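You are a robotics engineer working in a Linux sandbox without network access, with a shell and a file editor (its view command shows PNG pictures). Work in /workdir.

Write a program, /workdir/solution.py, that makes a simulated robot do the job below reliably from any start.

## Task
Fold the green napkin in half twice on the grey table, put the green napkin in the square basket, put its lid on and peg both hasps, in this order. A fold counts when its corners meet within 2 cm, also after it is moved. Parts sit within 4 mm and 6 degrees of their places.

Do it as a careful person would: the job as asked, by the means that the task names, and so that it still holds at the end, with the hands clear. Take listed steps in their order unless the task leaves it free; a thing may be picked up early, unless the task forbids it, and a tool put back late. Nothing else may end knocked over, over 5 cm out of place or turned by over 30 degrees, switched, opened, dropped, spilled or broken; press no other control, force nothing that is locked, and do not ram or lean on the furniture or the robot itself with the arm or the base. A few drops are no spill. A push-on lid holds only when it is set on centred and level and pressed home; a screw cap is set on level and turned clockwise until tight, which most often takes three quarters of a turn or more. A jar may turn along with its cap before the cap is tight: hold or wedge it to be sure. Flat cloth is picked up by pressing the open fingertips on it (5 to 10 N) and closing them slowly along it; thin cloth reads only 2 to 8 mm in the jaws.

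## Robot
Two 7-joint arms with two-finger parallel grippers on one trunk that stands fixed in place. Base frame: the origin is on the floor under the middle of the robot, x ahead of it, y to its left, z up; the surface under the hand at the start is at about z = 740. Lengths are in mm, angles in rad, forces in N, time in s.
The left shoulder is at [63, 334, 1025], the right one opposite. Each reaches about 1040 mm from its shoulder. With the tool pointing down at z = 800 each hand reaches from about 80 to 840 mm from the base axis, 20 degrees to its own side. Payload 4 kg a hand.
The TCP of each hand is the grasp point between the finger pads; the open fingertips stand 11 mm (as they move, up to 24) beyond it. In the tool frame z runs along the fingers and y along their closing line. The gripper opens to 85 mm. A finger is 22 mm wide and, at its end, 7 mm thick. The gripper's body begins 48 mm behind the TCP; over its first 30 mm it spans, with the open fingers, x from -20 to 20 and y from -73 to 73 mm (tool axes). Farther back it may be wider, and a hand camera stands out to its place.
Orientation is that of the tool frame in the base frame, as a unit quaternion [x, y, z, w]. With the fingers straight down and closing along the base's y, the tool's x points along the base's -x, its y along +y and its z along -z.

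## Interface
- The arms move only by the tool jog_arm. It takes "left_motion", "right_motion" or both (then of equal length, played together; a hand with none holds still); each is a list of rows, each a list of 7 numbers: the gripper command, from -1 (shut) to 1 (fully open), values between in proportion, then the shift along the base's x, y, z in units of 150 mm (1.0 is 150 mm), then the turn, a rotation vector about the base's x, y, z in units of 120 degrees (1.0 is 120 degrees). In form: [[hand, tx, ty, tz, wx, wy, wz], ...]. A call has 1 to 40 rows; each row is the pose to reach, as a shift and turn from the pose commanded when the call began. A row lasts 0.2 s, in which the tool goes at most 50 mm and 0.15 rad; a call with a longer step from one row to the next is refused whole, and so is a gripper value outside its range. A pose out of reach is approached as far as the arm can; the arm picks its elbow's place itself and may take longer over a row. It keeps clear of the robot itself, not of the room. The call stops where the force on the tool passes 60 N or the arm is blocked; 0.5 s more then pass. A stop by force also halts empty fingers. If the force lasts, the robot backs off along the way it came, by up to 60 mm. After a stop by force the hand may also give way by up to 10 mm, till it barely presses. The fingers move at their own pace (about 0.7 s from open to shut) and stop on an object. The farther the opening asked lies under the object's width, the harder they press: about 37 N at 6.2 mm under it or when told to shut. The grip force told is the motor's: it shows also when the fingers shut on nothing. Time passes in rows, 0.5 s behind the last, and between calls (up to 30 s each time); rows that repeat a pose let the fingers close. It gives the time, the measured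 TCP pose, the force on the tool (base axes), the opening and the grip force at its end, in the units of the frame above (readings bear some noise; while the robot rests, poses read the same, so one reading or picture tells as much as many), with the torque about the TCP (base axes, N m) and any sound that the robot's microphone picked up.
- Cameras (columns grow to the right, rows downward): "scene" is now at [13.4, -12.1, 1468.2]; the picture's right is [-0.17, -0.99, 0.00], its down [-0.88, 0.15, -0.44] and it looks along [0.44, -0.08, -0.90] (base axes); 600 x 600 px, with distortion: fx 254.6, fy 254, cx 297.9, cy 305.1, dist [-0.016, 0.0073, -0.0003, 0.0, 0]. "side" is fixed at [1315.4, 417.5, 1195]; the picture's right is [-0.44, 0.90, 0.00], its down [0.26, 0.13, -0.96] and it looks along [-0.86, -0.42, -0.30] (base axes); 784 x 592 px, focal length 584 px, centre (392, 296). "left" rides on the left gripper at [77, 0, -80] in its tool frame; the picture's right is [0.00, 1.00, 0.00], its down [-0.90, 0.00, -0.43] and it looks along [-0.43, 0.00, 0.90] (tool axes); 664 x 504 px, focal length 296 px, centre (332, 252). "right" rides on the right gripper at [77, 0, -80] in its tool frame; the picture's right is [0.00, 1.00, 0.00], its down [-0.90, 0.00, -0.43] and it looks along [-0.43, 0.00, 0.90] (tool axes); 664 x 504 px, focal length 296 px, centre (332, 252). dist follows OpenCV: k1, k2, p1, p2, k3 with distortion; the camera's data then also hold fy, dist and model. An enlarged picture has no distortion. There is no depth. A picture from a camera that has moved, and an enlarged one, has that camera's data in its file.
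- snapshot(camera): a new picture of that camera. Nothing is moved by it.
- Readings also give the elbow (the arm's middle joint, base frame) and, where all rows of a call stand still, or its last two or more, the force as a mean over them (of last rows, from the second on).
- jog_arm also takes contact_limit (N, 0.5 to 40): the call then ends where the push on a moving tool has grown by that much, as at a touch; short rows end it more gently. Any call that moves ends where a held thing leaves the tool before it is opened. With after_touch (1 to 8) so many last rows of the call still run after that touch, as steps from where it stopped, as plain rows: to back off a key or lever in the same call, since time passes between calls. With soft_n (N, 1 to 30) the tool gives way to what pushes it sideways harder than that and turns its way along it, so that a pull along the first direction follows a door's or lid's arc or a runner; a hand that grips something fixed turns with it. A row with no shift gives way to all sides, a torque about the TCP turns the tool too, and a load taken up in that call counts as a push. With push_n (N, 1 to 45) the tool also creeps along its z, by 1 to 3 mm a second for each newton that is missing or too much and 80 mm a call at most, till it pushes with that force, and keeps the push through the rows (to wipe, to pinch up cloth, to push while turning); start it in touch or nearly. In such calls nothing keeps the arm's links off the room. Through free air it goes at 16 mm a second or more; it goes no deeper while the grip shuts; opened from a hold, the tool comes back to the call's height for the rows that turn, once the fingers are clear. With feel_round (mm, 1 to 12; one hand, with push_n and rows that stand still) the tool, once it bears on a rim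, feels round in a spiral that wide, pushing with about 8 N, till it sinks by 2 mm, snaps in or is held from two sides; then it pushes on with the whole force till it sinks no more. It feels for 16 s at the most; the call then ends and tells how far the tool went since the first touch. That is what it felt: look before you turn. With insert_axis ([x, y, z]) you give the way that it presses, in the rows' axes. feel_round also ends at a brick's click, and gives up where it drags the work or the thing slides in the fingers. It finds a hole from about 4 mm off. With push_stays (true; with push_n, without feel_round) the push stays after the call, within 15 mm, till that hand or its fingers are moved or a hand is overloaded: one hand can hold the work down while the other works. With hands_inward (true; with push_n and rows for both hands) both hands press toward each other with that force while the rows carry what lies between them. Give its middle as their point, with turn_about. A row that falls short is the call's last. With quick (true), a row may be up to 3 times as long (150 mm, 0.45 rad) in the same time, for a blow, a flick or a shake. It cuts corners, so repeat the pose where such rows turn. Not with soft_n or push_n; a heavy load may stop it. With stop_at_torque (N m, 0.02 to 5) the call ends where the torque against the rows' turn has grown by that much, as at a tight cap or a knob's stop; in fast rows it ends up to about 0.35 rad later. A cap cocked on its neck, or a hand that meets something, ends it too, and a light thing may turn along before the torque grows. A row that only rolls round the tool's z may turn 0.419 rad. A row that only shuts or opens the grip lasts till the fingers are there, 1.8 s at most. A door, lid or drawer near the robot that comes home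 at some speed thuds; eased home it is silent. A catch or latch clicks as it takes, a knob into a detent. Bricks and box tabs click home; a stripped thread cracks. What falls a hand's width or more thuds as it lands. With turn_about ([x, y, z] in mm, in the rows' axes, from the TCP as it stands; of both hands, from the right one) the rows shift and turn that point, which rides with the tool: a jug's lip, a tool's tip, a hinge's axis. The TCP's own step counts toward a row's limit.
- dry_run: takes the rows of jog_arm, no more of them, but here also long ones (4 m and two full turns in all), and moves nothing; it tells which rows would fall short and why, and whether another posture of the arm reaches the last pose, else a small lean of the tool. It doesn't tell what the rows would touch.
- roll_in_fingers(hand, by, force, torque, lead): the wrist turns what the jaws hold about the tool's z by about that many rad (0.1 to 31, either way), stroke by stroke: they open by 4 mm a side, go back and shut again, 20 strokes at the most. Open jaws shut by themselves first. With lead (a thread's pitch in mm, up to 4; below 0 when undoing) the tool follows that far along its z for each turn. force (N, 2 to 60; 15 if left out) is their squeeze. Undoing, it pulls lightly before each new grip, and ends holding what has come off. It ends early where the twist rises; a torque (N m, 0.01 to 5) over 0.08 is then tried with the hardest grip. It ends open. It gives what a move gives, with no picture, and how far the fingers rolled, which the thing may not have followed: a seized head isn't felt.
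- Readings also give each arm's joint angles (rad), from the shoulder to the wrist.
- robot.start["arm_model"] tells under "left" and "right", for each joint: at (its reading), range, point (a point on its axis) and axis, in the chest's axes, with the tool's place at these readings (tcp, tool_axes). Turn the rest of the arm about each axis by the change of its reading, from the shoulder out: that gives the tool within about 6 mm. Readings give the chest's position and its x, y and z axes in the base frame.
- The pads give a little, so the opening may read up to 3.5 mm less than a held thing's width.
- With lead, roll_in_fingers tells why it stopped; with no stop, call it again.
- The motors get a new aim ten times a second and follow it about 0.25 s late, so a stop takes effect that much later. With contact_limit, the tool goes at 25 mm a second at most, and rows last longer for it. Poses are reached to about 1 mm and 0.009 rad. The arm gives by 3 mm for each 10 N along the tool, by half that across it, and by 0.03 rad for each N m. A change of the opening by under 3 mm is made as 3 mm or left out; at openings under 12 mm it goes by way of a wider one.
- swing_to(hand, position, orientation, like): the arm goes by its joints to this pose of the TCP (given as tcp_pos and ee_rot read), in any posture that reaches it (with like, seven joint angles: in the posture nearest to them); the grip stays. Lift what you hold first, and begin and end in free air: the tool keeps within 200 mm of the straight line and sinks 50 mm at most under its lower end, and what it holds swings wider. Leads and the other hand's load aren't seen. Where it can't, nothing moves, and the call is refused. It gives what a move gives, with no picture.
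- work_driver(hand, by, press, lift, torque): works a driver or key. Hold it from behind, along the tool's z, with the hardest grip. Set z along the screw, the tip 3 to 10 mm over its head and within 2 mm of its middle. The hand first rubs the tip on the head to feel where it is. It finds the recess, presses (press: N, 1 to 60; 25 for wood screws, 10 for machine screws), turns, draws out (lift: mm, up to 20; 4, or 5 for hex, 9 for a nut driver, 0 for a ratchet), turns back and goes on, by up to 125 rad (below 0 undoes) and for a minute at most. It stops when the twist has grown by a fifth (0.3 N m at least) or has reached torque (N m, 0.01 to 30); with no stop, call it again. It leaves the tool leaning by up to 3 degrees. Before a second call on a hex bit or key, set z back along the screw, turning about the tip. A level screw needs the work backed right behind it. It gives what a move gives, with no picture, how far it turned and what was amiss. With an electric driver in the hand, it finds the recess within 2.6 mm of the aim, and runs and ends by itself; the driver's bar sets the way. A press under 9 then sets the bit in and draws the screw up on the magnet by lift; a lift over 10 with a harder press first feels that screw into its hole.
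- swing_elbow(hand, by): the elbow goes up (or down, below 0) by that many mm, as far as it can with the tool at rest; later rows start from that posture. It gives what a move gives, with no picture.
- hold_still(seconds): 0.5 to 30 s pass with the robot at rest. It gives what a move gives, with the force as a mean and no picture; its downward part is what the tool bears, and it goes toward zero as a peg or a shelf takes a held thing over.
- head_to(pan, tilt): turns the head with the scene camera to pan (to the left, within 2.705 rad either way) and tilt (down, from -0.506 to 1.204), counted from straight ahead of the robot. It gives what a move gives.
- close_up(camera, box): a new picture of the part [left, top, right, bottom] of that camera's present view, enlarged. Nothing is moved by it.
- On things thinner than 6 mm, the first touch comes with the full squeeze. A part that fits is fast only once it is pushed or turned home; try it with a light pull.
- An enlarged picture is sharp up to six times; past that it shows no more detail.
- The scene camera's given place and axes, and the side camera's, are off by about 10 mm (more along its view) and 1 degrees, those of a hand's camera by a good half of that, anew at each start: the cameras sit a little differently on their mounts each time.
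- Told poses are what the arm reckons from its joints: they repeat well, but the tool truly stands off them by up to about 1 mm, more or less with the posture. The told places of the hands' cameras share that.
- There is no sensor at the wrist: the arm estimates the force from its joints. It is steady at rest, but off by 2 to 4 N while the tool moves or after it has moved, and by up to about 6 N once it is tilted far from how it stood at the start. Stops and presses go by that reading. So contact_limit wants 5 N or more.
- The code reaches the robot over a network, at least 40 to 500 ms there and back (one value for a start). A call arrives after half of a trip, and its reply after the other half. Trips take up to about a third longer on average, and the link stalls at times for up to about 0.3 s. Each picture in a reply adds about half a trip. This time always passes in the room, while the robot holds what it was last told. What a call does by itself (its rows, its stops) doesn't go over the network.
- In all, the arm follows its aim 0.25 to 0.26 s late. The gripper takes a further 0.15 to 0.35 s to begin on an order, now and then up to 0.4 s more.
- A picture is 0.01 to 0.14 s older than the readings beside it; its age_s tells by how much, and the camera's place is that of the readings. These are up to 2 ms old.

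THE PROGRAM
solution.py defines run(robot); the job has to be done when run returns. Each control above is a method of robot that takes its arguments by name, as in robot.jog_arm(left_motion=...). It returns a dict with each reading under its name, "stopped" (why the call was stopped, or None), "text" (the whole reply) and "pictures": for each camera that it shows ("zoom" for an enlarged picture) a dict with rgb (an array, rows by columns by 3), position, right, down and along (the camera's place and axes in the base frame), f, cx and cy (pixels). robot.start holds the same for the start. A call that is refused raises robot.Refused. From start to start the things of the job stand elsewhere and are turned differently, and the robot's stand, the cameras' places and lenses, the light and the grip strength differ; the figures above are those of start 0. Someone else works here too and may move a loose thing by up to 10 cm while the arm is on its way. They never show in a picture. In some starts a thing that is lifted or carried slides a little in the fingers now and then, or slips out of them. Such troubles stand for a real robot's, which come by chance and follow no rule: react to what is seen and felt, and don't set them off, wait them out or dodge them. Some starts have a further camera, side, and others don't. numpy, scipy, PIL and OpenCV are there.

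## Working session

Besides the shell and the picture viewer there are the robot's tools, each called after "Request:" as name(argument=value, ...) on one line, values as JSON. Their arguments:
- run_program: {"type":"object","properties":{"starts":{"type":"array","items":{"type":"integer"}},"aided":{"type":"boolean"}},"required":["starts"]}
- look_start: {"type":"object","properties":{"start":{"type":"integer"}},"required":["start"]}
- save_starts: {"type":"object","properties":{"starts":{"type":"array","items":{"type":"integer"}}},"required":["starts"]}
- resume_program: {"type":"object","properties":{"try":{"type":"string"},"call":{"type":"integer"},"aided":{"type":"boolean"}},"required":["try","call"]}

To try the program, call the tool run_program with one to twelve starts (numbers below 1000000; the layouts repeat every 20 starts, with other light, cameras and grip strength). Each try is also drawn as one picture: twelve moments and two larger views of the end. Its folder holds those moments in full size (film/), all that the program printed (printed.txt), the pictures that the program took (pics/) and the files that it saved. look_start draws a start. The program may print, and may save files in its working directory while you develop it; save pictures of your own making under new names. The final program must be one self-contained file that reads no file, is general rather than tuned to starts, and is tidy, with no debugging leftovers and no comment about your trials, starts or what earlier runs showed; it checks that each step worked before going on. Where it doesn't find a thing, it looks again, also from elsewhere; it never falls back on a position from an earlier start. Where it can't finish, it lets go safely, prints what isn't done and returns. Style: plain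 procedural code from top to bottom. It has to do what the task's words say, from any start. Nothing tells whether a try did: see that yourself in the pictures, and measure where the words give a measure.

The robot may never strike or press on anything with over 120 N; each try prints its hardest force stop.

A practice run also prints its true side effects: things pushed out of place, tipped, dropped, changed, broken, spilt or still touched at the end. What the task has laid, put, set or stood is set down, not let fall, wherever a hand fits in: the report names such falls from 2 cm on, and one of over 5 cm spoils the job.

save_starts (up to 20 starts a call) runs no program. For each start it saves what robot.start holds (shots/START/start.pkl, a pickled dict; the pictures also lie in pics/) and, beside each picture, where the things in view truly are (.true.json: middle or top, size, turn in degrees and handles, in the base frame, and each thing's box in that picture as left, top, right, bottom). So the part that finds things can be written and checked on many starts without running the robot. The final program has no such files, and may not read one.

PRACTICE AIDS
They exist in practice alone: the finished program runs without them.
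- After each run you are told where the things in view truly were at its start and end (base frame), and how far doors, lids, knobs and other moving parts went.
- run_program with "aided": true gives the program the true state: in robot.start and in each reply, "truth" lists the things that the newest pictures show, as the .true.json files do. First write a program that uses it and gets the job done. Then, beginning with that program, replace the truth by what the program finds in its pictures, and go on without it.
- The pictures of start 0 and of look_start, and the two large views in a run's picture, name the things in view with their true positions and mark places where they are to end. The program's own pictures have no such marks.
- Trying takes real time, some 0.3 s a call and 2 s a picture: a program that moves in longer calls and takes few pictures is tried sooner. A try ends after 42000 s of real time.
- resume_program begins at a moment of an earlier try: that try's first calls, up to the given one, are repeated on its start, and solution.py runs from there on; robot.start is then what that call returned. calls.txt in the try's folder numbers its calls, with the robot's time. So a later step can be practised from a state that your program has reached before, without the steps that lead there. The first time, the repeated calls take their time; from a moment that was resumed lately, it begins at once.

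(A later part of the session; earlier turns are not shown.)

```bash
        strays = [patch for patch in patches(opened(other, 5), centre) if area(patch) > 300 and patch[:, 0].max() > scene["near"]]
        if any(np.abs(patch[:, 1] - scene["lane"]).min() < 185 for patch in strays):
            log('INTRUDER')  #D
            clear_lane(robot)
            continue
        rims = patches(opened(cloth, 1), centre)
        if rims and area(rims[0]) > 0.1 * NAPKIN ** 2:
            return rims[0], views
    raise Failed("the napkin is not in sight")


def sides_of(rim, liking):
    """Pairs of the outline's tips with the way out across them, the likeliest edge of the napkin first."""
    tips = cv2.approxPolyDP(cv2.convexHull(rim.astype(np.float32)), 8, True)[:, 0]
    sides = []
    for i, j in zip(*np.triu_indices(len(tips), 1)):
        a, b = sorted((tips[i], tips[j]), key=lambda tip: -tip[1])
        way = unit(heading(a - b) + np.pi / 2)
        way *= np.sign(way @ (a - rim.mean(0)))
        bulge = ((rim - a) @ way).max()
        dent = -min(0, *(inside(rim, point) for point in np.linspace(a, b, 12)))
        crooked = [np.mean([abs(inside(rim, tip - s * way)) for s in (25, 50, 75, 100, 125)]) for tip in (a, b)]
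        score = min(length(a - b), NAPKIN - 14) - 1.2 * bulge - 0.6 * dent - 1.5 * np.minimum(crooked, 25).sum() + dice.normal(0, 6)
        score = a @ unit(0.95) + b @ unit(-0.95) if liking is None else score + liking(way)
        if 150 < length(a - b) < NAPKIN + 31:
            sides.append((score, a, b, way, max(crooked) + bulge < 14))
    return [side[1:] for side in sorted(sides, key=lambda side: -side[0])]


def pinch_spots(rim, line, footprint):
    """For each hand the places that it reaches with both fingers on the cloth and clear of the basket and the lid."""
    origin, axes = rim.mean(0), axes_of(line)
    cloth = cv2.fillPoly(np.zeros((601, 601), np.uint8), [np.round((rim - origin) @ axes.T + 300)[:, ::-1].astype(np.int32)], 1)
    blocked = paint(cloth.shape, [(polygon - origin) @ axes.T + 300 for polygon in outlines(scene["lid"]) + outlines(scene["basket"])])
    fits = cv2.erode(cloth, np.ones(footprint, np.uint8)) > cv2.dilate(blocked, np.ones((51, 125), np.uint8))
    spots = origin + (np.argwhere(fits) - 300) @ axes
    return {h: spots[(spots[:, 0] > scene["near"] + 32) & (np.abs(length(spots - SHOULDER[h][:2]) - 488) < 224)] for h in HANDS}


def edge_hold(rim, liking):
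    """A hold on the two ends of an edge, and whether that edge will face ahead (1) or back (-1)."""
    for a, b, way, clean in sides_of(rim, liking):
        spots = pinch_spots(rim, heading(a - b), (27, 75) if clean else (17, 65))
        if not all(map(len, spots.values())):
            continue
        for tips in sorted([(a, b), (b, a)], key=lambda tips: (tips[1] - tips[0]) @ (0.6 * np.sign(way[1]), 1)):
            found = np.array([spots[hand][length(spots[hand] - tip).argmin()] for hand, tip in zip(HANDS, tips)])
            hold = two_hands(*found)
            inward = {h for h, spot in zip(HANDS, found) if np.pi / 2 + SIDE[h] * (hold["line"] - np.pi / 2 - bearing(h, spot)) > 2.7}
            hold["turned"] = inward ^ {"right"}
            if length(found - tips).max() < 105 and hold["span"] > (190 if inward else 130) and np.sin(hold["line"]) > -0.35:
                return hold, np.sign(way @ unit(hold["line"] - np.pi / 2))
    return None


def tip_hold(rim, way, footprint=(17, 65)):
    """A hold for one hand on the cloth's farthest part along way, and whether that faces ahead or back."""
    spots = pinch_spots(rim, np.pi / 2, footprint)
    for hand in HANDS[::1 if rim.mean(0)[1] + 100 * way[1] > 0 else -1]:
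        if len(spots[hand]):
            hold = one_hand(hand, spots[hand][np.argmax(spots[hand] @ way)], np.pi / 2)
            return dict(hold, turned=["right"]), np.sign(way[0])
    return None


def away_from_fold(rim):
    """The way in from the outline's longest side, which in a doubled napkin is likely its fold."""
    tips = cv2.approxPolyDP(cv2.convexHull(rim.astype(np.float32)), 15, True)[:, 0]
    i = length(tips - np.roll(tips, 1, 0)).argmax()
    way = unit(heading(tips[i] - tips[i - 1]) + np.pi / 2)
    return way * np.sign(way @ (rim.mean(0) - tips[i]))


def draw_out(robot, hold, ahead, z):
    """Hangs the held napkin up, pulls its edge taut and draws it out flat along the lane."""
    lane, near = scene["lane"], scene["near"]
    start, end = (235, 635) if ahead > 0 else (max(near + 495, 780), max(near + 95, 355))
    hold["span"] *= 0.98
    carry(robot, [poses_of(hold, z)])
    bring(robot, hold, z, np.array([start, lane]), np.pi / 2, 1090)
    if hold["span"]:
        carry(robot, [poses_of(hold, 1090, span=345)], contact_limit=5)
        hold["span"] = length(tip_of("left") - tip_of("right")) - 5
    path = ((start + ahead * 45, 1055), (start + ahead * 125, 1010), (end, 770), (end, 760), (end - ahead * 18, 745))
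    carry(robot, [poses_of(hold, z, middle=np.array([x, lane])) for x, z in path], speed=200)
    rep('laid')  #D
    rows = [(0, 0)] * 3 + [(w / 2, w) for w in (14, 23, 32, 41, 50)] + [(40, 50), (55, 50), (70, 50)]
    stroke(robot, hold, [(np.array([ahead * x, 0, 0]), w) for x, w in rows], push_n=6)
    stroke(robot, hold, [(25 * UP, 50), (60 * UP, 50)])


def spread(robot, hold, ahead):
    log('HOLD', hold['hands'], J(hold['middle']), 'span %.0f line %.2f' % (hold['span'], hold['line']), hold['turned'], ahead)  #D
    for idle in set(HANDS) - set(hold["hands"]):
        step_aside(robot, idle)
    if not pinch(robot, hold, 50):
        return False
    draw_out(robot, hold, ahead, 800)
    return True


def turn_out(robot, corner, way):
    """Lifts a ridge along the diagonal behind a corner that is tucked under, which lets it spring open."""
    hand = "left" if corner[1] > scene["lane"] else "right"
    back, width, lift = V['fix'][V['fixes'] % len(V['fix'])]; V['fixes'] += 1; log('FIX', back, width, lift)  #D
    hold = one_hand(hand, corner + back * unit(way), nearest(way, bearing(hand, corner), np.pi))
    if pinch(robot, hold, width):
        carry(robot, [poses_of(hold, TABLE_Z + lift, middle=hold["middle"] + 25 * unit(way))])
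        see(robot, 'fix', hand)  #D
        let_go(robot, hold)
    move(robot, **{hand: [pose(hand, at((480, scene["lane"] + SIDE[hand] * 130), 950), tool(yaw_of(hand)))]})


def four_sided(rim):
    """The corners of the outline if it is about the square of the whole napkin, else None."""
    corners = corners_of(rim)
    sides = length(corners - np.roll(corners, 1, 0)) - NAPKIN
    stray = max(abs(inside(rim, point)) for i in range(4) for point in np.linspace(corners[i - 1], corners[i], 21)[3:-3])
    log('SHAPE area %.2f' % (area(rim) / NAPKIN ** 2), J(sides), 'stray %.0f' % stray, truth('napkin'))  #D
    return corners if np.abs(sides).max() < 24 and stray < 10 else None


def read_pattern(views, corners):
    """By the checks: where the napkin's corners and the middles of its edges belong, and how its pattern lies."""
    spots = np.r_[CORNERS, (CORNERS + np.roll(CORNERS, -1, 0)) / 2]
    guesses = np.r_[corners, (corners + np.roll(corners, -1, 0)) / 2]
    readings = []
    for pattern in CORNERS * CHECK_SHIFT:
        places = np.array([on_pattern(views["left" if spot[1] > 0 else "right"], guess, lie_of(corners), spot * NAPKIN / 2, pattern, TABLE_Z + 2)[0]
                           for guess, spot in zip(guesses, spots)])
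        readings.append((np.abs(places - guesses).sum(), places[:4], places[4:], pattern))
    return min(readings, key=lambda reading: reading[0])[1:]


def toward(way, bonus):
    return lambda out: bonus * (out @ way > 0.8)


def flatten(robot, liking):
    """Spreads the napkin till it lies flat with its corners out. Gives its corners, its edges' middles and its pattern."""
    shares, turned = [], False
    for _ in range(24):
        if now['t'] > V['limit']: raise Failed('time')  #D
        rim, views = survey(robot)
        outline = four_sided(rim)
        if outline is not None:
            corners, middles, pattern = read_pattern(views, outline)
            missing = np.array([-inside(rim, point) for point in np.r_[corners, middles]])
            sides = length(corners - np.roll(corners, 1, 0))
            skew = length(corners[0] - corners[2]) - length(corners[1] - corners[3])
            log('FLAT missing', J(missing), 'sides', J(sides), 'skew %.0f' % skew, J(corners), J(pattern))  #D
            if np.abs(missing[4:]).max() < 8 and missing[:4].max() > 7:
                for i in np.flatnonzero(missing[:4] > 7):
                    turn_out(robot, corners[i], heading(corners[i - 2] - corners[i]))
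                liking = toward(-CORNERS[missing[:4].argmax()] * (1, 0), 200)
                rim, views = survey(robot)
            elif np.abs(missing).max() < 8 and skew < -7 and not turned:
                liking, turned = toward((0, 1 if scene["lane"] < 0 else -1), 200), True
            elif np.abs(missing).max() < 8 and sides.min() > NAPKIN - 15 and np.abs(corners[:, 1] - scene["lane"]).max() < 212:
                return corners, middles, pattern
        shares.append(area(rim) / NAPKIN ** 2)
        plan = None
        if len(shares) >= 3 and max(shares[-3:]) < 0.58 and min(shares[-2:]) > 0.37:
            plan, shares = tip_hold(rim, away_from_fold(rim), (71, 111)), []
        plan = plan or edge_hold(rim, liking) or tip_hold(rim, unit(dice.uniform(-np.pi, np.pi)))
        if plan and spread(robot, *plan):
            liking = toward((plan[1], 0), -70)
        elif len(shares) > 1 and liking is None:
            liking = toward((1, 0), 0)
    raise Failed("the napkin would not lie flat")
E
cat > e_fold.py <<'E'


# ---------------------------------------------------------------- folding the napkin and stowing it

def in_basket(u, v):
    """The place u ahead of the basket's middle and v to its left, along its walls."""
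    centre, yaw = scene["basket"]
    return centre + (u, v) @ axes_of(nearest(yaw, 0, np.pi / 2))


def fold_across(robot, middles):
    """Lifts the napkin by the middles of its side edges and lays it down doubled, the fold nearest. Gives the hold."""
    across = unit(heading(middles[3] - middles[1]))
    hold = two_hands(middles[3] - 19 * across, middles[1] + 19 * across)
    if not pinch(robot, hold, 52):
        return None
    see(robot, '1shut')  #D
    end, run = np.array([np.clip(in_basket(45, 300)[0] - 30, 440, 520), scene["lane"]]), V['run']
    carry(robot, [poses_of(hold, 770), poses_of(hold, 840)])
    bring(robot, hold, 840, end + (run, 0), np.pi / 2, 930, (-V['lean0'], 0))
    hold["span"] += 2
    see(robot, '1hang')  #D
    path = ((run - 5, 914, V['lean0']), (180, 890, max(V['lean0'], 0.1)), (85, 825, 0.35), (0, 753, V['lean1']))
    carry(robot, [poses_of(hold, z, (-lean, 0), middle=end + (x, 0)) for x, z, lean in path], speed=200)
    hold["middle"] = end
    if not holds_cloth(hold):
        let_go(robot, hold)
        return None
    return hold


def roll(robot, pivot, radius, angles):
    """The right hand carries its end of the fold round the fold's middle: from the right, low over the cloth, to the left."""
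    poses = []
    for angle in angles:
        ray = np.array([np.sin(angle) * np.cos(V['tilt']), -np.cos(angle), np.sin(angle) * np.sin(V['tilt'])])
        down = np.array([np.tan(V['lean1']), 0, -1])
        down -= (down @ ray) * ray
        down /= length(down)
        poses.append(pose("right", at(pivot, 786) + radius * ray + 33 * down, Rotation.from_matrix(np.c_[ray, np.cross(down, ray), down])))
    move(robot, cloth=True, speed=200, right=poses)


def scatter(under, top, layers):
    """How far apart the four corners lie, now or in the basket, from the places of the second and the top layer's corners.

    Rolling leaves the inner layer turned on a little, and the basket's wall draws the upper layers back.
    """
    corners = np.array([under + layers[3] - layers[0], under, top + layers[1] - layers[2] + (-10, 7), top])
    return max(length(c[:, None] - c).max() for c in (corners, corners + ((0, 0), (-6, 1), (-12, 3), (-16, 0))))


def fold_twice(robot, corners, middles, pattern, slack):
    """Makes both folds. Gives how many were made, and whether the corners meet."""
    hold = fold_across(robot, middles)
    if hold is None:
        return 0, False
    layers = (corners - middles[[1, 3]].mean(0)) @ axes_of(heading(middles[3] - middles[1]) - np.pi / 2).T * CORNERS * (0, 1)
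    pivot, radius = hold["middle"] - (20, 0), hold["span"] / 2
    set_free(robot, "left")
    move(robot, left=[pose("left", at(pivot + (130, 330), 940), tool(0, (0, 0.45))) + (85,)])
    pic = photo(robot, "left")
    expected = hold["middle"] + (159, layers[0, 1])
    under, contrast = on_pattern(pic, expected, 0, CORNERS[0] * NAPKIN / 2, pattern, TABLE_Z + 4)
    rims = patches(opened(cloth_in(pic, expected, 120, TABLE_Z + 3), 1), expected)
    beyond = rims[0].max(0) - under if rims else np.full(2, np.inf)
    log('FOLD1 under', J(under), 'off', J(under - expected), 'beyond', J(beyond), 'contrast %.2f' % contrast, 'layers', J(layers), truth('napkin'))  #D
    if contrast < 0.06 or length(under - expected) > 14 + slack or not -5 < beyond.min() <= beyond.max() < 17 + slack:
        set_free(robot, "right")
        return 1, False
    angle = np.pi - 0.1
    roll(robot, pivot, radius, np.linspace(0, angle, 25)[1:])
    top = under + (14, -14)
    for look in range(4):
        top, contrast = on_pattern(photo(robot, "left"), top, angle, CORNERS[2] * NAPKIN / 2, pattern, TABLE_Z + 7)
        turn = min(np.arange(-0.15, 0.151, 0.005), key=lambda turn: scatter(under, top + turn * np.array([-1, 1]) * NAPKIN / 2, layers))
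        log('ROLL angle %.3f top-under' % (angle - np.pi), J(top - under), 'contrast %.2f turn %.3f scatter %.0f' % (contrast, turn, scatter(under, top, layers)), truth('napkin'))  #D
        if contrast < 0.06 or abs(turn) < 0.012 or look == 3:
            break
        angle += turn
        top = top + turn * np.array([-1, 1]) * NAPKIN / 2
        roll(robot, pivot, radius, [angle])
    set_free(robot, "right")
    move(robot, right=[pose("right", at(tip_of("right") - (0, 70, 0), 880), facing("right"))])
    return 2, contrast > 0.06 and scatter(under, top, layers) < 18 + slack


def packet_lies_well(pic, rim, pattern, z, slack):
    """Whether the outline is a quarter of the napkin, with the top layer's corner at the open corner of the rest."""
    outline = corners_of(rim, nearest(scene["basket"][1], 0, np.pi / 2) if z > TABLE_Z + 9 else 0)
    top, contrast = on_pattern(pic, outline[0] - 5 * unit(heading(outline[0] - outline[2])), lie_of(outline) + np.pi, CORNERS[2] * NAPKIN / 2, pattern, z)
    beyond = ((rim - top) @ axes_of(lie_of(outline)).T).max(0)
    share = area(rim) / (NAPKIN / 2) ** 2
    log('PACKET share %.2f contrast %.2f beyond' % (share, contrast), J(beyond), 'top', J(top), 'lie %.2f' % lie_of(outline), 'tip %.0f' % inside(rim, top), truth('napkin'))  #D
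    return 0.8 < share < 1.25 and contrast > 0.06 and length(beyond) < 21 + slack and inside(rim, top) > -8 - slack


def scoop(robot, rim):
    """Takes all four layers at the packet's closed corner: one finger pins them while the other raises the corner against it."""
    outline = corners_of(rim)
    inward = unit(heading(outline[0] - outline[2]))
    pinned = outline[2] + (((rim - outline[2]) @ inward).min() + 45) * inward
    hold = one_hand("right", pinned, heading(inward) - np.pi / 2)

    def at_opening(width):
        return poses_of(hold, TABLE_Z - shortening(width), middle=pinned - width / 2 * inward)["right"][:2]

    first, rot = at_opening(57)
    if not move(robot, right=[(first + z * UP, rot, 57) for z in (80, 40, 4)]):
        widths = np.r_[[57] * 4, np.linspace(57, 8, 13), 4, 0, 0, 0]
        rows = [(at_opening(max(width, 4))[0] - first + where("right"), rot, order) for width, order in zip(widths, np.r_[widths[1:], 0])]
        play(robot, {"right": rows}, cloth=True, push_n=8)
        if gap("right") > 9:
            note(robot.hold_still(seconds=1))
    rep('SCOOP')  #D
    hold["middle"] = tip_of("right")[:2]
    if 2.3 < gap("right") < 15:
        return hold
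    let_go(robot, hold)
    return None


def haul(robot, hold):
    """Draws the packet by its closed corner over the basket's left wall. The hand turns so that the rest always trails it."""
    trail = 110
    first, last = unit(hold["line"] - np.pi / 2), in_basket(0, 0) - in_basket(0, 1)
    start, gate = hold["middle"] - trail * first, in_basket(45, 235 + trail)
    knots = np.array([start, start + first * length(gate - start) / 4, gate - last * length(gate - start) / 4, gate])
    steps = [poses_of(hold, 765)]
    for s in np.linspace(0, 1, 21)[1:]:
        tail = np.array([(1 - s) ** 3, 3 * s * (1 - s) ** 2, 3 * s * s * (1 - s), s ** 3]) @ knots
        way = heading(np.array([(1 - s) ** 2, 2 * s * (1 - s), s * s]) @ np.diff(knots, axis=0))
        steps.append(poses_of(hold, 765 + 10 * s ** 4, middle=tail + trail * unit(way), line=way + np.pi / 2))
    see(robot, 'Tshut')  #D
    carry(robot, steps, speed=150)
    see(robot, 'Tgate')  #D
    steps = []
    for u, v, z in ((42, 180, 812), (40, 130, 820), (36, 80, 820), (28, 30, 812), (5, -15, 798), (-30, -45, 775), (-62, -62, 753)):
        way = heading(in_basket(u, v) - tail)
        tail = in_basket(u, v) - trail * unit(way)
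        steps.append(poses_of(hold, z, middle=in_basket(u, v), line=way + np.pi / 2))
    carry(robot, steps, speed=150)
    rep('HAULED')  #D
    stroke(robot, hold, [(at(unit(way) * w / 2, 0), w) for w in (14, 20, 20, 20)] + [(at(unit(way) * 10, z), 20) for z in (25, 50, 80, 120)])


def look_into_basket(robot):
    """The picture and the outline of the cloth that lies in the basket or over its wall, or None for that."""
    pic = locate(robot, "right", "basket", RIM_Z, 2) or photo(robot, "right")
    centre = scene["basket"][0]
    rims = patches(opened(cloth_in(pic, centre, 200, TABLE_Z + 12), 2), centre)
    return pic, rims[0] if rims and area(rims[0]) > 0.05 * NAPKIN ** 2 else None


def fetch_out(robot, rim):
    """Takes the napkin out of the basket by its top layer and draws it out on the table."""
    for inset in (0, 15, 30):
        spots = np.array([in_basket(u, v) for u in range(-60, 61, 10) for v in range(-60, 61, 10)])
        spot = max(spots, key=lambda spot: min(inside(rim, spot), 38 + inset) + 0.1 * (spot @ (1, 1)))
        hold = one_hand("right", spot, 0.0)
        if pinch(robot, hold, 50, TABLE_Z + 7):
            step_aside(robot, "left")
            carry(robot, [poses_of(hold, 900), poses_of(hold, 1120, middle=spot + (-40, 60))])
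            hold["middle"] = spot + (-40, 60)
            draw_out(robot, hold, -1, 1120)
            return
    raise Failed("the napkin lies badly in the basket and could not be taken out")


def stow_napkin(robot):
    """Folds the napkin and puts it in the basket; begins again wherever its corners do not meet."""
    liking = None
    for attempt in range(V['attempts']):
        slack = min(attempt, 3) + V['slack']
        corners, middles, pattern = flatten(robot, liking)
        folds, met = fold_twice(robot, corners, middles, pattern, slack)
        liking = toward((1, 0), 200 if folds == 1 else 0)
        if folds < 2:
            continue
        locate_basket(robot)
        for _ in range(3):
            rim, views = survey(robot, 85)
            met = met and packet_lies_well(views["left"], rim, pattern, TABLE_Z + 7, slack)
            if met:
                move(robot, left=[pose("left", at((540, scene["lane"] + 300), 1000), tool(0, (0, 0.5)))])
            hold = met and scoop(robot, rim)
            if hold or not met:
                break
        if not hold:
            plan = tip_hold(rim, unit(np.pi / 4), (45, 85))
            if plan:
                spread(robot, *plan)
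            continue
        haul(robot, hold)
        pic, rim = look_into_basket(robot)
        if rim is not None:
            within = min(inside(outlines(scene["basket"])[0], point) for point in rim[::10]) > -3
            if packet_lies_well(pic, rim, pattern, TABLE_Z + 12, slack) and within:
                return
            fetch_out(robot, rim)
        clear_lane(robot)
    raise Failed("the napkin's corners would not stay together")
E
cat > f_shut.py <<'E'


# ---------------------------------------------------------------- the lid and the pegs

def put_lid_on(robot):
    """The left hand brings the lid to where the right one reaches it, and that sets it on the basket."""
    for attempt in range(5):
        clear = np.vstack(outlines(scene["basket"]))[:, 1].max() + 175
        middle = np.array([max(scene["near"] + 170, 450), max(np.clip(scene["lane"] + 20, -50, 185), clear)])
        hand = "left" if scene["lid"][0][1] > middle[1] + 40 else "right"
        step_aside(robot, "right" if hand == "left" else "left")
        shift_lid(robot, hand, middle, scene["basket"][1], lambda lid: length(lid[0] - middle) < 40)
        step_aside(robot, "left")
        locate_basket(robot)
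        centre, yaw = scene["basket"]
        if not locate(robot, "right", "lid", LID_Z, 3):
            continue
        down = carry_lid(robot, "right", centre + min(attempt, 2) * unit(dice.uniform(-np.pi, np.pi)), yaw, SHUT_Z)
        if down and locate(robot, "right", "lid", SHUT_Z, 2):
            if length(scene["lid"][0] - centre) < 8 and abs(nearest(scene["lid"][1] - yaw, 0, np.pi)) < 0.05:
                return
    raise Failed("the lid would not sit on the basket")


def best_turn(point, lean, yaws):
    """Of these yaws the orientation, leaning toward its camera, with which the right hand best reaches a peg's head at point."""
    parts = np.array([[0, 32, 5], [0, -32, 5], [0, 55, -35], [0, -55, -35], [20, 73, -70], [20, -73, -70], [-20, 73, -70], [-20, -73, -70], [105, 0, -85]])
    options = []
    for yaw in yaws:
        rot, twist = tool(yaw, lean * unit(yaw)), abs(nearest(yaw - bearing("right", point), 0, 2 * np.pi))
        room = min(max(-inside(outlines(scene["lid"])[0], part[:2]), 5 * (part[2] - SHUT_Z)) for part in point + rot.apply(parts))
        if twist < 2.5 and room > 4 and all(reaches("right", point + z * UP - 15 * rot.apply(UP), rot) for z in (0, 50)):
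            options.append((twist - min(room, 25) / 10, rot))
    return min(options, key=lambda option: option[0])[1] if options else None


def peg_plan(head, shank, goal):
    """The orientations in which to take a peg and to set it upright at goal; shank is the way a lying peg points, else None."""
    round_about = np.arange(-np.pi, np.pi, 0.15)
    for lean in (0, 0.15, -0.15, 0.3, -0.3, 0.45, -0.45) if shank is None else (-0.85, -0.7, -0.95):
        take = best_turn(head, lean, round_about if shank is None else [shank])
        put = best_turn(goal, lean if shank is None else lean + 1.38, round_about)
        if take is not None and put is not None:
            return take, put
    return None


def take_peg(robot, head, rot, lying):
    """Grips a peg by its head. Gives the TCP's place from the head in the tool's axes, or None."""
    offset = np.array([4, 0, -17] if lying else [0, 0, -15])
    move(robot, right=[pose("right", at(head, 850), rot) + (45,), (head + rot.apply(offset) + 32 * UP, rot)])
    stopped = move(robot, contact_limit=6, right=[(head + rot.apply(offset),)])
    if not stopped or length(where("right") - head - rot.apply(offset)) < 5:
        offset = rot.inv().apply(where("right") - head)
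        move(robot, right=[(None, None, 0)])
        rep('peg', ['right'])  #D
        if 19 < gap("right") < 26:
            return offset
    move(robot, right=[(None, None, 45), (where("right") + 70 * UP,)])
    return None


def carry_peg(robot, goal, rot, offset):
    """Carries the held peg clear of the lid and its knob, and lowers its head to goal. Tells if it got there."""
    above = where("right") + (SHUT_Z + 70 - where("right")[2] + 30) * UP
    aim = goal + rot.apply(offset)
    move(robot, right=[(above,), (at(aim, above[2]), rot), (aim + 33 * UP,)])
    see(robot, 'overhole', 'right')  #D
    return gap("right") > 15 and set_down(robot, "right", aim[:2], aim[2] + 4)


def peg_hasp(robot, hole, spot):
    """Takes the peg that is near spot and puts it in the hole; if it doesn't go in, it is set back on the table."""
    level = SHUT_Z if inside(outlines(scene["lid"])[0], spot) > 0 else TABLE_Z
    for _ in range(3):
        pic = look_down(robot, "right", spot, level + 190, bearing("right", spot))
        seen = pegs_in(pic, spot, 110, level + 25)
        if not seen:
            return
        spot, shank = min(seen, key=lambda peg: length(peg[0] - spot))
        if length(spot - pic["position"][:2]) < 25:
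            break
    lying = length(shank) > 23
    head = at(spot, level + (11.5 if lying else 32))
    head[:2] = on_plane(pic, project(pic, at(spot, level + 25)[None]), head[2])[0]
    log('PEG', J(head, 1), 'shank', J(shank), 'cam', J(pic['position']), truth('peg'))  #D
    goal, spare = at(hole, SHUT_Z + 9), at((max(scene["near"] + 150, 440), scene["basket"][0][1] + 260), TABLE_Z + 32)
    plan = peg_plan(head, heading(shank) if lying else None, goal)
    if plan is None and lying:
        plan, goal = (tool(nearest(heading(shank), bearing("right", head), np.pi)), None), at(spare, head[2] - level + TABLE_Z)
        plan = plan[0], tool(nearest(plan[0].as_euler("xyz")[2] - heading(shank) + np.pi / 2, 0, 2 * np.pi))
    if plan is None:
        raise Failed("a peg or its hasp is out of reach")
    offset = take_peg(robot, head, plan[0], lying)
    if offset is None:
        return
    if not carry_peg(robot, goal, plan[1], offset) and gap("right") > 15 and goal[2] > RIM_Z:
        carry_peg(robot, spare, best_turn(spare, 0, [0.0]) if False else plan[1], offset)
    move(robot, right=[(None, None, 40), (where("right") - 40 * facing("right").apply(UP) + 30 * UP,)])


def peg_hasps(robot):
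    for _ in range(9):
        pic = locate(robot, "right", "lid", SHUT_Z)
        if pic is None:
            raise Failed("the lid no longer sits on the basket")
        scene["basket"] = scene["lid"]
        heads = [head for head, _ in pegs_in(pic, scene["lid"][0], 200, SHUT_Z + 12)]
        empty = [hole for hole in holes() if all(length(head - hole) > 6 for head in heads)]
        log('EMPTY', J(empty, 1), 'heads', J(heads, 1), truth('peg'))  #D
        if not empty:
            return
        hole = min(empty, key=lambda hole: length(hole - SHOULDER["right"][:2]))
        peg_hasp(robot, hole, min(loose_pegs(robot, 1), key=lambda peg: length(peg - SHOULDER["right"][:2])))
    raise Failed("a peg would not go into its hasp")


def withdraw(robot):
    """Sets down whatever is held, opens the hands and lifts them clear."""
    for hand in HANDS:
        if grip[hand] < 5:
            move(robot, cloth=True, contact_limit=6, **{hand: [(at(where(hand), TABLE_Z + TIP + 2),)]})
            move(robot, **{hand: [(None, None, 45)]})
        move(robot, **{hand: [pose(hand, at(tip_of(hand), max(tip_of(hand)[2], 1000)), facing(hand)) + (max(grip[hand], 45),)]})


def run(robot):
    note(robot.start)
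    begin(robot)  #D
    steps = [("folding the napkin and putting it in the basket", stow_napkin), ("putting the lid on", put_lid_on), ("pegging the hasps", peg_hasps)]
    try:
        for hand in HANDS:
            stand_ready(robot, hand)
        calibrate(robot)
        clear_lane(robot)
        if V.get('nocloth'): steps.pop(0)  #D
        while steps:
            steps[0][1](robot)
            log('DONE', steps[0][0], 't=%.0f' % now['t'])  #D
            steps.pop(0)
    except (Failed, robot.Refused) as reason:
        print(f"Stopped: {reason}. Not done: {', '.join(name for name, _ in steps)}.")
        log('FAILED', reason)  #D
    withdraw(robot)
E
cat > dbg.py <<'E'


import time, pickle
LOG = open('log.txt', 'w'); T0 = time.time(); NPIC = [0]; TAG = ['']; V = {}
def log(*a): print('%4.0f' % now['t'], *a, file=LOG, flush=True)
def J(a, n=0): return str((np.round(np.array(a, float), n) if n else np.round(np.array(a, float)).astype(int)).tolist()).replace(' ', '')
def truth(name):
    T = [t for t in now.get('truth', []) if t['name'] in ('green ' + name, 'plaited ' + name, 'basket ' + name)]
    return 'T ' + ' '.join(J(t['own_corners']) + ' top%d' % (t['top_z'] - 740) if name == 'napkin' else J(t['centre']) + ' %d/%d' % (nearest(t['yaw'] + 90, 0, 180), t['tilt']) for t in T)
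def rep(tag, hands=HANDS):
    log(tag, 'wall=%.0f' % (time.time() - T0), ' | '.join('%s %s F%s w%.1f g%.0f q7 %.1f' % (h[0], J(where(h), 1), J(now[h + '_contact_force']), gap(h), now[h + '_grasp_force'], now[h + '_joint angles'][6]) for h in hands))
def keep(pic, hand):
    NPIC[0] += 1; name = 'p%02d_%s_%s' % (NPIC[0], hand, TAG[0] or __import__('sys')._getframe(2).f_code.co_name); TAG[0] = ''
    cv2.imwrite(name + '.jpg', pic['rgb'][..., ::-1], [1, 95])
    pickle.dump((dict(corrected({k: v for k, v in pic.items() if k != 'rgb'}, camera[hand]['error']), white=camera[hand]['white']), dict(now), dict(scene)), open(name + '.pkl', 'wb'))
def see(robot, tag, hand='right'):
    if 'truth' not in robot.start: return
    TAG[0] = tag; photo(robot, hand); log('##', tag, 'p%d' % NPIC[0], '%.1f/%.1f' % (gap('left'), gap('right')), truth('peg' if 'hole' in tag else 'napkin'))
def short(state, stopped, options):
    for h in state:
        e = length(where(h) - state[h][0]), (facing(h) * state[h][1].inv()).magnitude()
        if not stopped and (e[0] > 9 or e[1] > 0.05) and 'push_n' not in options: log('SHORT', h, np.round(e, 2), J(state[h][0]), now[h + '_joint angles'], __import__('sys')._getframe(2).f_code.co_name)
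LAYOUTS = {0: [413, -354, 1079, 376, 18, 1059], 1: [478, -259, 996, 441, 132, 1071], 2: [470, -561, 1019, 376, 0, 1042], 3: [498, -382, 1021, 535, 97, 1003], 4: [519, -430, 1044, 454, 75, 1024], 5: [508, -530, 1034, 376, 10, 992], 6: [480, -518, 1078, 374, 41, 1059], 7: [492, -569, 1017, 376, -10, 1035], 8: [461, -473, 1084, 375, 21, 1009], 9: [420, -345, 1087, 541, 48, 1092], 10: [500, -373, 1010, 455, 67, 1073], 11: [472, -270, 1027, 520, 159, 1024], 12: [496, -223, 1001, 525, 142, 1033], 13: [472, -344, 1054, 375, 28, 1035], 14: [469, -370, 1079, 376, 27, 1017], 15: [434, -327, 1078, 376, 18, 1005], 16: [490, -236, 993, 502, 209, 1035], 17: [462, -286, 1014, 436, 146, 1094], 18: [486, -243, 1025, 436, 145, 1094], 19: [407, -477, 1099, 543, -27, 1060]}
def begin(robot):
    v = np.array(list(robot.start['right_tcp_pos']) + list(robot.start['left_tcp_pos']))
    k = min(LAYOUTS, key=lambda k: np.abs(v - LAYOUTS[k]).sum())
    V.update(variant(k)); log('layout', k, V)
E
cat > /workdir/tools/build.sh <<'E'
#!/bin/bash
# build.sh variant-file : development build
cd /workdir/prog; cat a_base.py b_see.py c_things.py d_cloth.py e_fold.py f_shut.py dbg.py $1 > ../solution.py; python -m py_compile ../solution.py
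E
chmod +x /workdir/tools/build.sh
```

```text
(no output)
```

```bash
cd /workdir; wc -l prog/*; cat prog/a_base.py; cat tools/build.sh
```

```text
  311 prog/a_base.py
  122 prog/b_see.py
  135 prog/c_things.py
  261 prog/d_cloth.py
   27 prog/dbg.py
  202 prog/e_fold.py
  144 prog/f_shut.py
 1202 total
"""Folds the green napkin twice, puts it in the square basket, puts the lid on and pegs both hasps.

Lengths are in mm in the base frame. The hand cameras do all the finding.
"""
import re

import cv2
import numpy as np
from scipy.ndimage import map_coordinates
from scipy.optimize import least_squares
from scipy.spatial.transform import Rotation

HANDS = ("left", "right")
SIDE = {"left": 1, "right": -1}
SHOULDER = {"left": np.array([60.0, 335.0, 1025.0]), "right": np.array([60.0, -335.0, 1025.0])}
UP = np.array([0.0, 0.0, 1.0])
TIP = 24.3            # from the TCP to the shut fingertips
WRIST = 309.5         # from the TCP back to the wrist's middle
TABLE_Z = 740.0
LID_Z = 752.0         # top of the lid on the table
RIM_Z = 800.0         # top of the basket
SHUT_Z = 804.0        # top of the lid on the basket
BASKET = 236.0        # side of the basket and of its lid
HASP = 135.0          # from their middle to a hasp's hole
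NAPKIN = 352.0
CHECK = 47.5          # period of the napkin's pattern
CHECK_SHIFT = 14.75   # from the middle of a green check to the napkin's middle, either way
CORNERS = np.array([[1, 1], [1, -1], [-1, -1], [-1, 1]])  # far left, far right, near right, near left

now = {}
grip = {"left": 85.0, "right": 85.0}
camera = {hand: dict(error=np.zeros(6), white=None) for hand in HANDS}
scene = {}
dice = np.random.default_rng(1)


class Failed(Exception):
    """A step that can't be finished."""


# ---------------------------------------------------------------- geometry

def at(xy, z):
    return np.array([xy[0], xy[1], z], float)


def unit(angle):
    return np.array([np.cos(angle), np.sin(angle)])


def axes_of(yaw):
    """Rows: the way along yaw and the way to its left."""
    return np.array([unit(yaw), unit(yaw + np.pi / 2)])


def heading(v):
    return np.arctan2(v[1], v[0])


def length(v):
    return np.linalg.norm(v, axis=-1)


def nearest(value, to, period):
    return to + (value - to + period / 2) % period - period / 2


def rectangle(centre, yaw, long, wide):
    return centre + CORNERS * (long / 2, wide / 2) @ axes_of(yaw)


def outlines(thing):
    """The square of the basket or the lid, and the strip that takes in its hasps."""
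    return [rectangle(*thing, BASKET, BASKET), rectangle(*thing, 2 * HASP + 34, 44)]


def inside(polygon, point):
    """How far the point lies inside the polygon; below 0 outside."""
    return cv2.pointPolygonTest(polygon.astype(np.float32), tuple(map(float, point)), True)


def area(polygon):
    return cv2.contourArea(polygon.astype(np.float32))


# ---------------------------------------------------------------- moving

def note(reply):
    now.update({key: value for key, value in reply.items() if key != "pictures"})
    return reply


def where(hand):
    return np.array(now[hand + "_tcp_pos"], float)


def facing(hand):
    return Rotation.from_quat(now[hand + "_ee_rot"])


def gap(hand):
    return now[hand + "_gripper_width"]


def tip_of(hand):
    return where(hand) + TIP * facing(hand).apply(UP)


def yaw_of(hand):
    return heading(facing(hand).apply([1, 0, 0]))


def leaning(lean):
    return Rotation.from_rotvec([-lean[1], lean[0], 0])


def tool(yaw, lean=(0, 0)):
    """Fingers down, the camera toward yaw, the wrist leaning by lean (rad along x and y)."""
    return leaning(lean) * Rotation.from_euler("xz", [np.pi, yaw])


def bearing(hand, xy):
    return heading(xy[:2] - SHOULDER[hand][:2])


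def reaches(hand, pos, rot):
    return 272 < length(pos - WRIST * rot.apply(UP) - SHOULDER[hand]) < 718


def pose(hand, tip, rot):
    """The pose with the shut fingertips at tip, leaning from rot only as far as the arm's reach needs."""
    wrist = tip - (TIP + WRIST) * rot.apply(UP) - SHOULDER[hand]
    away = unit(heading(wrist)) * (1 if length(wrist) < 500 else -1)
    for extra in np.arange(0, 1.2, 0.03):
        leant = leaning(extra * away) * rot
        if reaches(hand, tip - TIP * leant.apply(UP), leant):
            break
    return tip - TIP * leant.apply(UP), leant


def play(robot, tracks, cloth=False, **options):
    """Sends rows of (position, orientation, opening) for one hand or both, in as many calls as they need.

    Cloth that sags in the jaws reads like a thing that has left them, so with cloth that stop is passed over.
    """
    while True:
        for_first = [max(length(t[0][0] - where(h)) / 49, (t[0][1] * facing(h).inv()).magnitude() / 0.145) for h, t in tracks.items()]
        shares = np.linspace(0, 1, int(max(for_first)) + 2)[1:-1]
        for hand, track in tracks.items():
            pos, rot, width = track[0]
            turn = (rot * facing(hand).inv()).as_rotvec()
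            track[:0] = [(where(hand) + s * (pos - where(hand)), Rotation.from_rotvec(s * turn) * facing(hand), width) for s in shares]
        turned = np.max([[(rot * facing(h).inv()).magnitude() for _, rot, _ in t[:40]] for h, t in tracks.items()], axis=0)
        count = np.argmax(np.r_[turned > 2.8, True])
        motions = {hand + "_motion": [[float(np.clip(width / 42.5 - 1, -1, 1)), *((pos - where(hand)) / 150).tolist(),
                                       *((rot * facing(hand).inv()).as_rotvec() / np.radians(120)).tolist()]
                                      for pos, rot, width in track[:count]] for hand, track in tracks.items()}
        stopped = note(robot.jog_arm(**motions, **options))["stopped"]
        grip.update({hand: track[count - 1][2] for hand, track in tracks.items()})
        if stopped: log('stopped', stopped[:120])  #D
        if stopped and not (cloth and "left the tool" in stopped):
            return stopped
        if stopped:
            count = int(re.search(r"row (\d+)", stopped)[1])
        tracks = {hand: track[count:] for hand, track in tracks.items()}
        if not any(tracks.values()):
            return None


def move(robot, speed=230.0, **goals):
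    """Goes through each hand's list of (position, orientation, opening); None or nothing keeps a value.

    The hands turn the way round that their wrists allow. Gives the reason of a stop, else None.
    """
    options = {key: goals.pop(key) for key in list(goals) if key not in HANDS}
    state = {hand: (where(hand), facing(hand), grip[hand]) for hand in goals}
    tracks = {hand: [] for hand in goals}
    for leg in zip(*goals.values()):
        ends, turns, rows = {}, {}, 1
        for hand, goal in zip(goals, leg):
            ends[hand] = tuple(old if new is None else new for old, new in zip(state[hand], (*goal, None, None)))
            easy = tool(bearing(hand, (state[hand][0] + ends[hand][0]) / 2))
            turns[hand] = easy, (state[hand][1] * easy.inv()).as_rotvec(), (ends[hand][1] * easy.inv()).as_rotvec()
            rows = max(rows, length(ends[hand][0] - state[hand][0]) / (0.2 * speed), length(turns[hand][2] - turns[hand][1]) / 0.135)
        for hand, (easy, a, b) in turns.items():
            for s in np.linspace(0, 1, int(np.ceil(rows)) + 1)[1:]:
                tracks[hand].append((state[hand][0] + s * (ends[hand][0] - state[hand][0]), Rotation.from_rotvec(a + s * (b - a)) * easy, ends[hand][2]))
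        state = ends
    stopped = play(robot, tracks, **options)
    short(state, stopped, options)  #D
    return stopped


def stand_ready(robot, hand):
    """Swings the arm up over the table, elbow high, which is the posture that all later moves start from."""
    pos, rot = np.array([480.0, SIDE[hand] * 260, 1090]), tool(0, (-0.2, 0))
    like = [-SIDE[hand] * bearing(hand, pos), 0.4, 0, 1.5, 0, 1.25, 0]
    try:
        note(robot.swing_to(hand=hand, position=pos.tolist(), orientation=rot.as_quat().tolist(), like=like))
    except robot.Refused:
        move(robot, **{hand: [(pos, rot)]})


def step_aside(robot, hand):
    move(robot, **{hand: [(at(where(hand), max(where(hand)[2], 930)),), (at((480, scene["lane"] + SIDE[hand] * 380), 1030), tool(0))]})


# ---------------------------------------------------------------- seeing

def corrected(pic, error):
    """The picture with its camera shifted (mm) and turned (rad) in its own axes."""
    axes = np.array([pic["right"], pic["down"], pic["along"]]).T
    right, down, along = (axes @ Rotation.from_rotvec(error[3:]).as_matrix()).T
    return dict(pic, position=pic["position"] + axes @ error[:3], right=right, down=down, along=along)


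def white_in(pic):
    """The colour that the grey table has in this picture."""
    rgb = pic["rgb"][:290].reshape(-1, 3) + 3.0
    ratios = rgb / rgb[:, 1:2]
    return np.median(ratios[(rgb[:, 1] > 70) & (np.abs(ratios - (0.93, 1, 1.05)) < 0.2).all(1)], axis=0)


def photo(robot, hand):
    pic = note(robot.snapshot(camera=hand))["pictures"][hand]
    keep(pic, hand)  #D
    if camera[hand]["white"] is None:
        camera[hand]["white"] = white_in(pic)
    return dict(corrected(pic, camera[hand]["error"]), white=camera[hand]["white"])


def look_down(robot, hand, xy, z, yaw=0.0):
    """A picture from straight above xy, which the open fingers leave free."""
    move(robot, **{hand: [pose(hand, at(xy - 55 * unit(yaw), z - TIP), tool(yaw, -0.2 * unit(yaw))) + (85,)]})
    return photo(robot, hand)


def project(pic, points):
    d = points - pic["position"]
    depth = np.maximum(d @ pic["along"], 1)
    return np.stack([pic["cx"] + pic["f"] * (d @ pic["right"]) / depth, pic["cy"] + pic["f"] * (d @ pic["down"]) / depth], -1)


def on_plane(pic, uv, z):
    rays = np.outer(uv[:, 0] - pic["cx"], pic["right"]) + np.outer(uv[:, 1] - pic["cy"], pic["down"]) + pic["f"] * np.asarray(pic["along"])
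    return (pic["position"] + rays * ((z - pic["position"][2]) / rays[:, 2])[:, None])[:, :2]


def top_view(pic, centre, half, z, step=1.0, yaw=0.0):
    """The picture laid on the level z round centre: rows along yaw, columns to its left."""
    steps = np.arange(-half, half + step / 2, step)
    xy = centre + np.stack(np.meshgrid(steps, steps, indexing="ij"), -1) @ axes_of(yaw)
    uv = project(pic, np.dstack([xy, np.full(xy.shape[:2], z)])).astype(np.float32) - 0.5
    return cv2.remap(pic["rgb"], uv[..., 0], uv[..., 1], cv2.INTER_LINEAR)


def tints(pic, *view):
    """Red and blue against green in a top view; both are 1 for the table and for whatever is too dark to tell."""
    rgb = (cv2.GaussianBlur(top_view(pic, *view).astype(np.float32), (0, 0), 1) + 3) / pic["white"]
    lit = rgb.max(2) > 28
    return np.where(lit, rgb[..., 0] / rgb[..., 1], 1), np.where(lit, rgb[..., 2] / rgb[..., 1], 1)


def disc(radius):
    return cv2.getStructuringElement(cv2.MORPH_ELLIPSE, (2 * radius + 1, 2 * radius + 1))


def opened(mask, radius):
    return cv2.morphologyEx(mask.astype(np.uint8), cv2.MORPH_OPEN, disc(radius))


def paint(shape, polygons):
    mask = np.zeros(shape, np.uint8)
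    for polygon in polygons:
        cv2.fillConvexPoly(mask, cv2.convexHull(np.round(polygon[:, ::-1]).astype(np.int32)), 1)
    return mask


def patches(mask, centre, step=1.0):
    """The outlines in the mask of a top view, the largest first."""
    contours = cv2.findContours(mask.astype(np.uint8), cv2.RETR_EXTERNAL, cv2.CHAIN_APPROX_NONE)[0]
    return sorted((centre + (c[:, 0, ::-1] - (len(mask) - 1) / 2) * step for c in contours), key=area, reverse=True)


def mount_error(pics, centre, z):
    """The shift and turn of a hand camera with which its pictures of a flat patterned thing agree best."""
    sift = cv2.SIFT_create(1500, contrastThreshold=0.01)
    found = []
    for pic in pics:
        keys, looks = sift.detectAndCompute(cv2.cvtColor(top_view(pic, centre, 200, z, 0.8), cv2.COLOR_RGB2GRAY), None)
        xy = (np.array([key.pt[::-1] for key in keys]) - 0.25) * 0.8 - 200 + centre
        uv = project(pic, np.c_[xy, np.full(len(xy), z)])
        seen = (uv > 8).all(1) & (uv < (656, 295)).all(1)
        found.append((uv[seen], xy[seen], looks[seen]))
    pairs = []
    for i, j in zip(*np.tril_indices(len(pics), -1)):
        best = cv2.BFMatcher().knnMatch(found[i][2], found[j][2], k=2)
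        a, b = np.array([(p.queryIdx, p.trainIdx) for p, q in best if p.distance < 0.75 * q.distance], int).reshape(-1, 2).T
        near = length(found[i][1][a] - found[j][1][b]) < 45
        pairs.append((i, j, found[i][0][a[near]], found[j][0][b[near]]))

    def misses(error):
        cams = [corrected(pic, error) for pic in pics]
        return np.concatenate([(on_plane(cams[i], a, z) - on_plane(cams[j], b, z)).ravel() for i, j, a, b in pairs])

    error = np.zeros(6)
    for scale in (6, 2, 0.5):
        error = least_squares(misses, error, loss="cauchy", f_scale=scale, x_scale=[1, 1, 1, 0.003, 0.003, 0.003]).x
    agree = length(misses(error).reshape(-1, 2)) < 1.5
    log('CAL', error.round(3).tolist(), agree.sum(), len(agree))  #D
    return error if agree.sum() > 60 and agree.mean() > 0.5 else None
#!/bin/bash
# build.sh variant-file : development build
cd /workdir/prog; cat a_base.py b_see.py c_things.py d_cloth.py e_fold.py f_shut.py dbg.py $1 > ../solution.py; python -m py_compile ../solution.py
```

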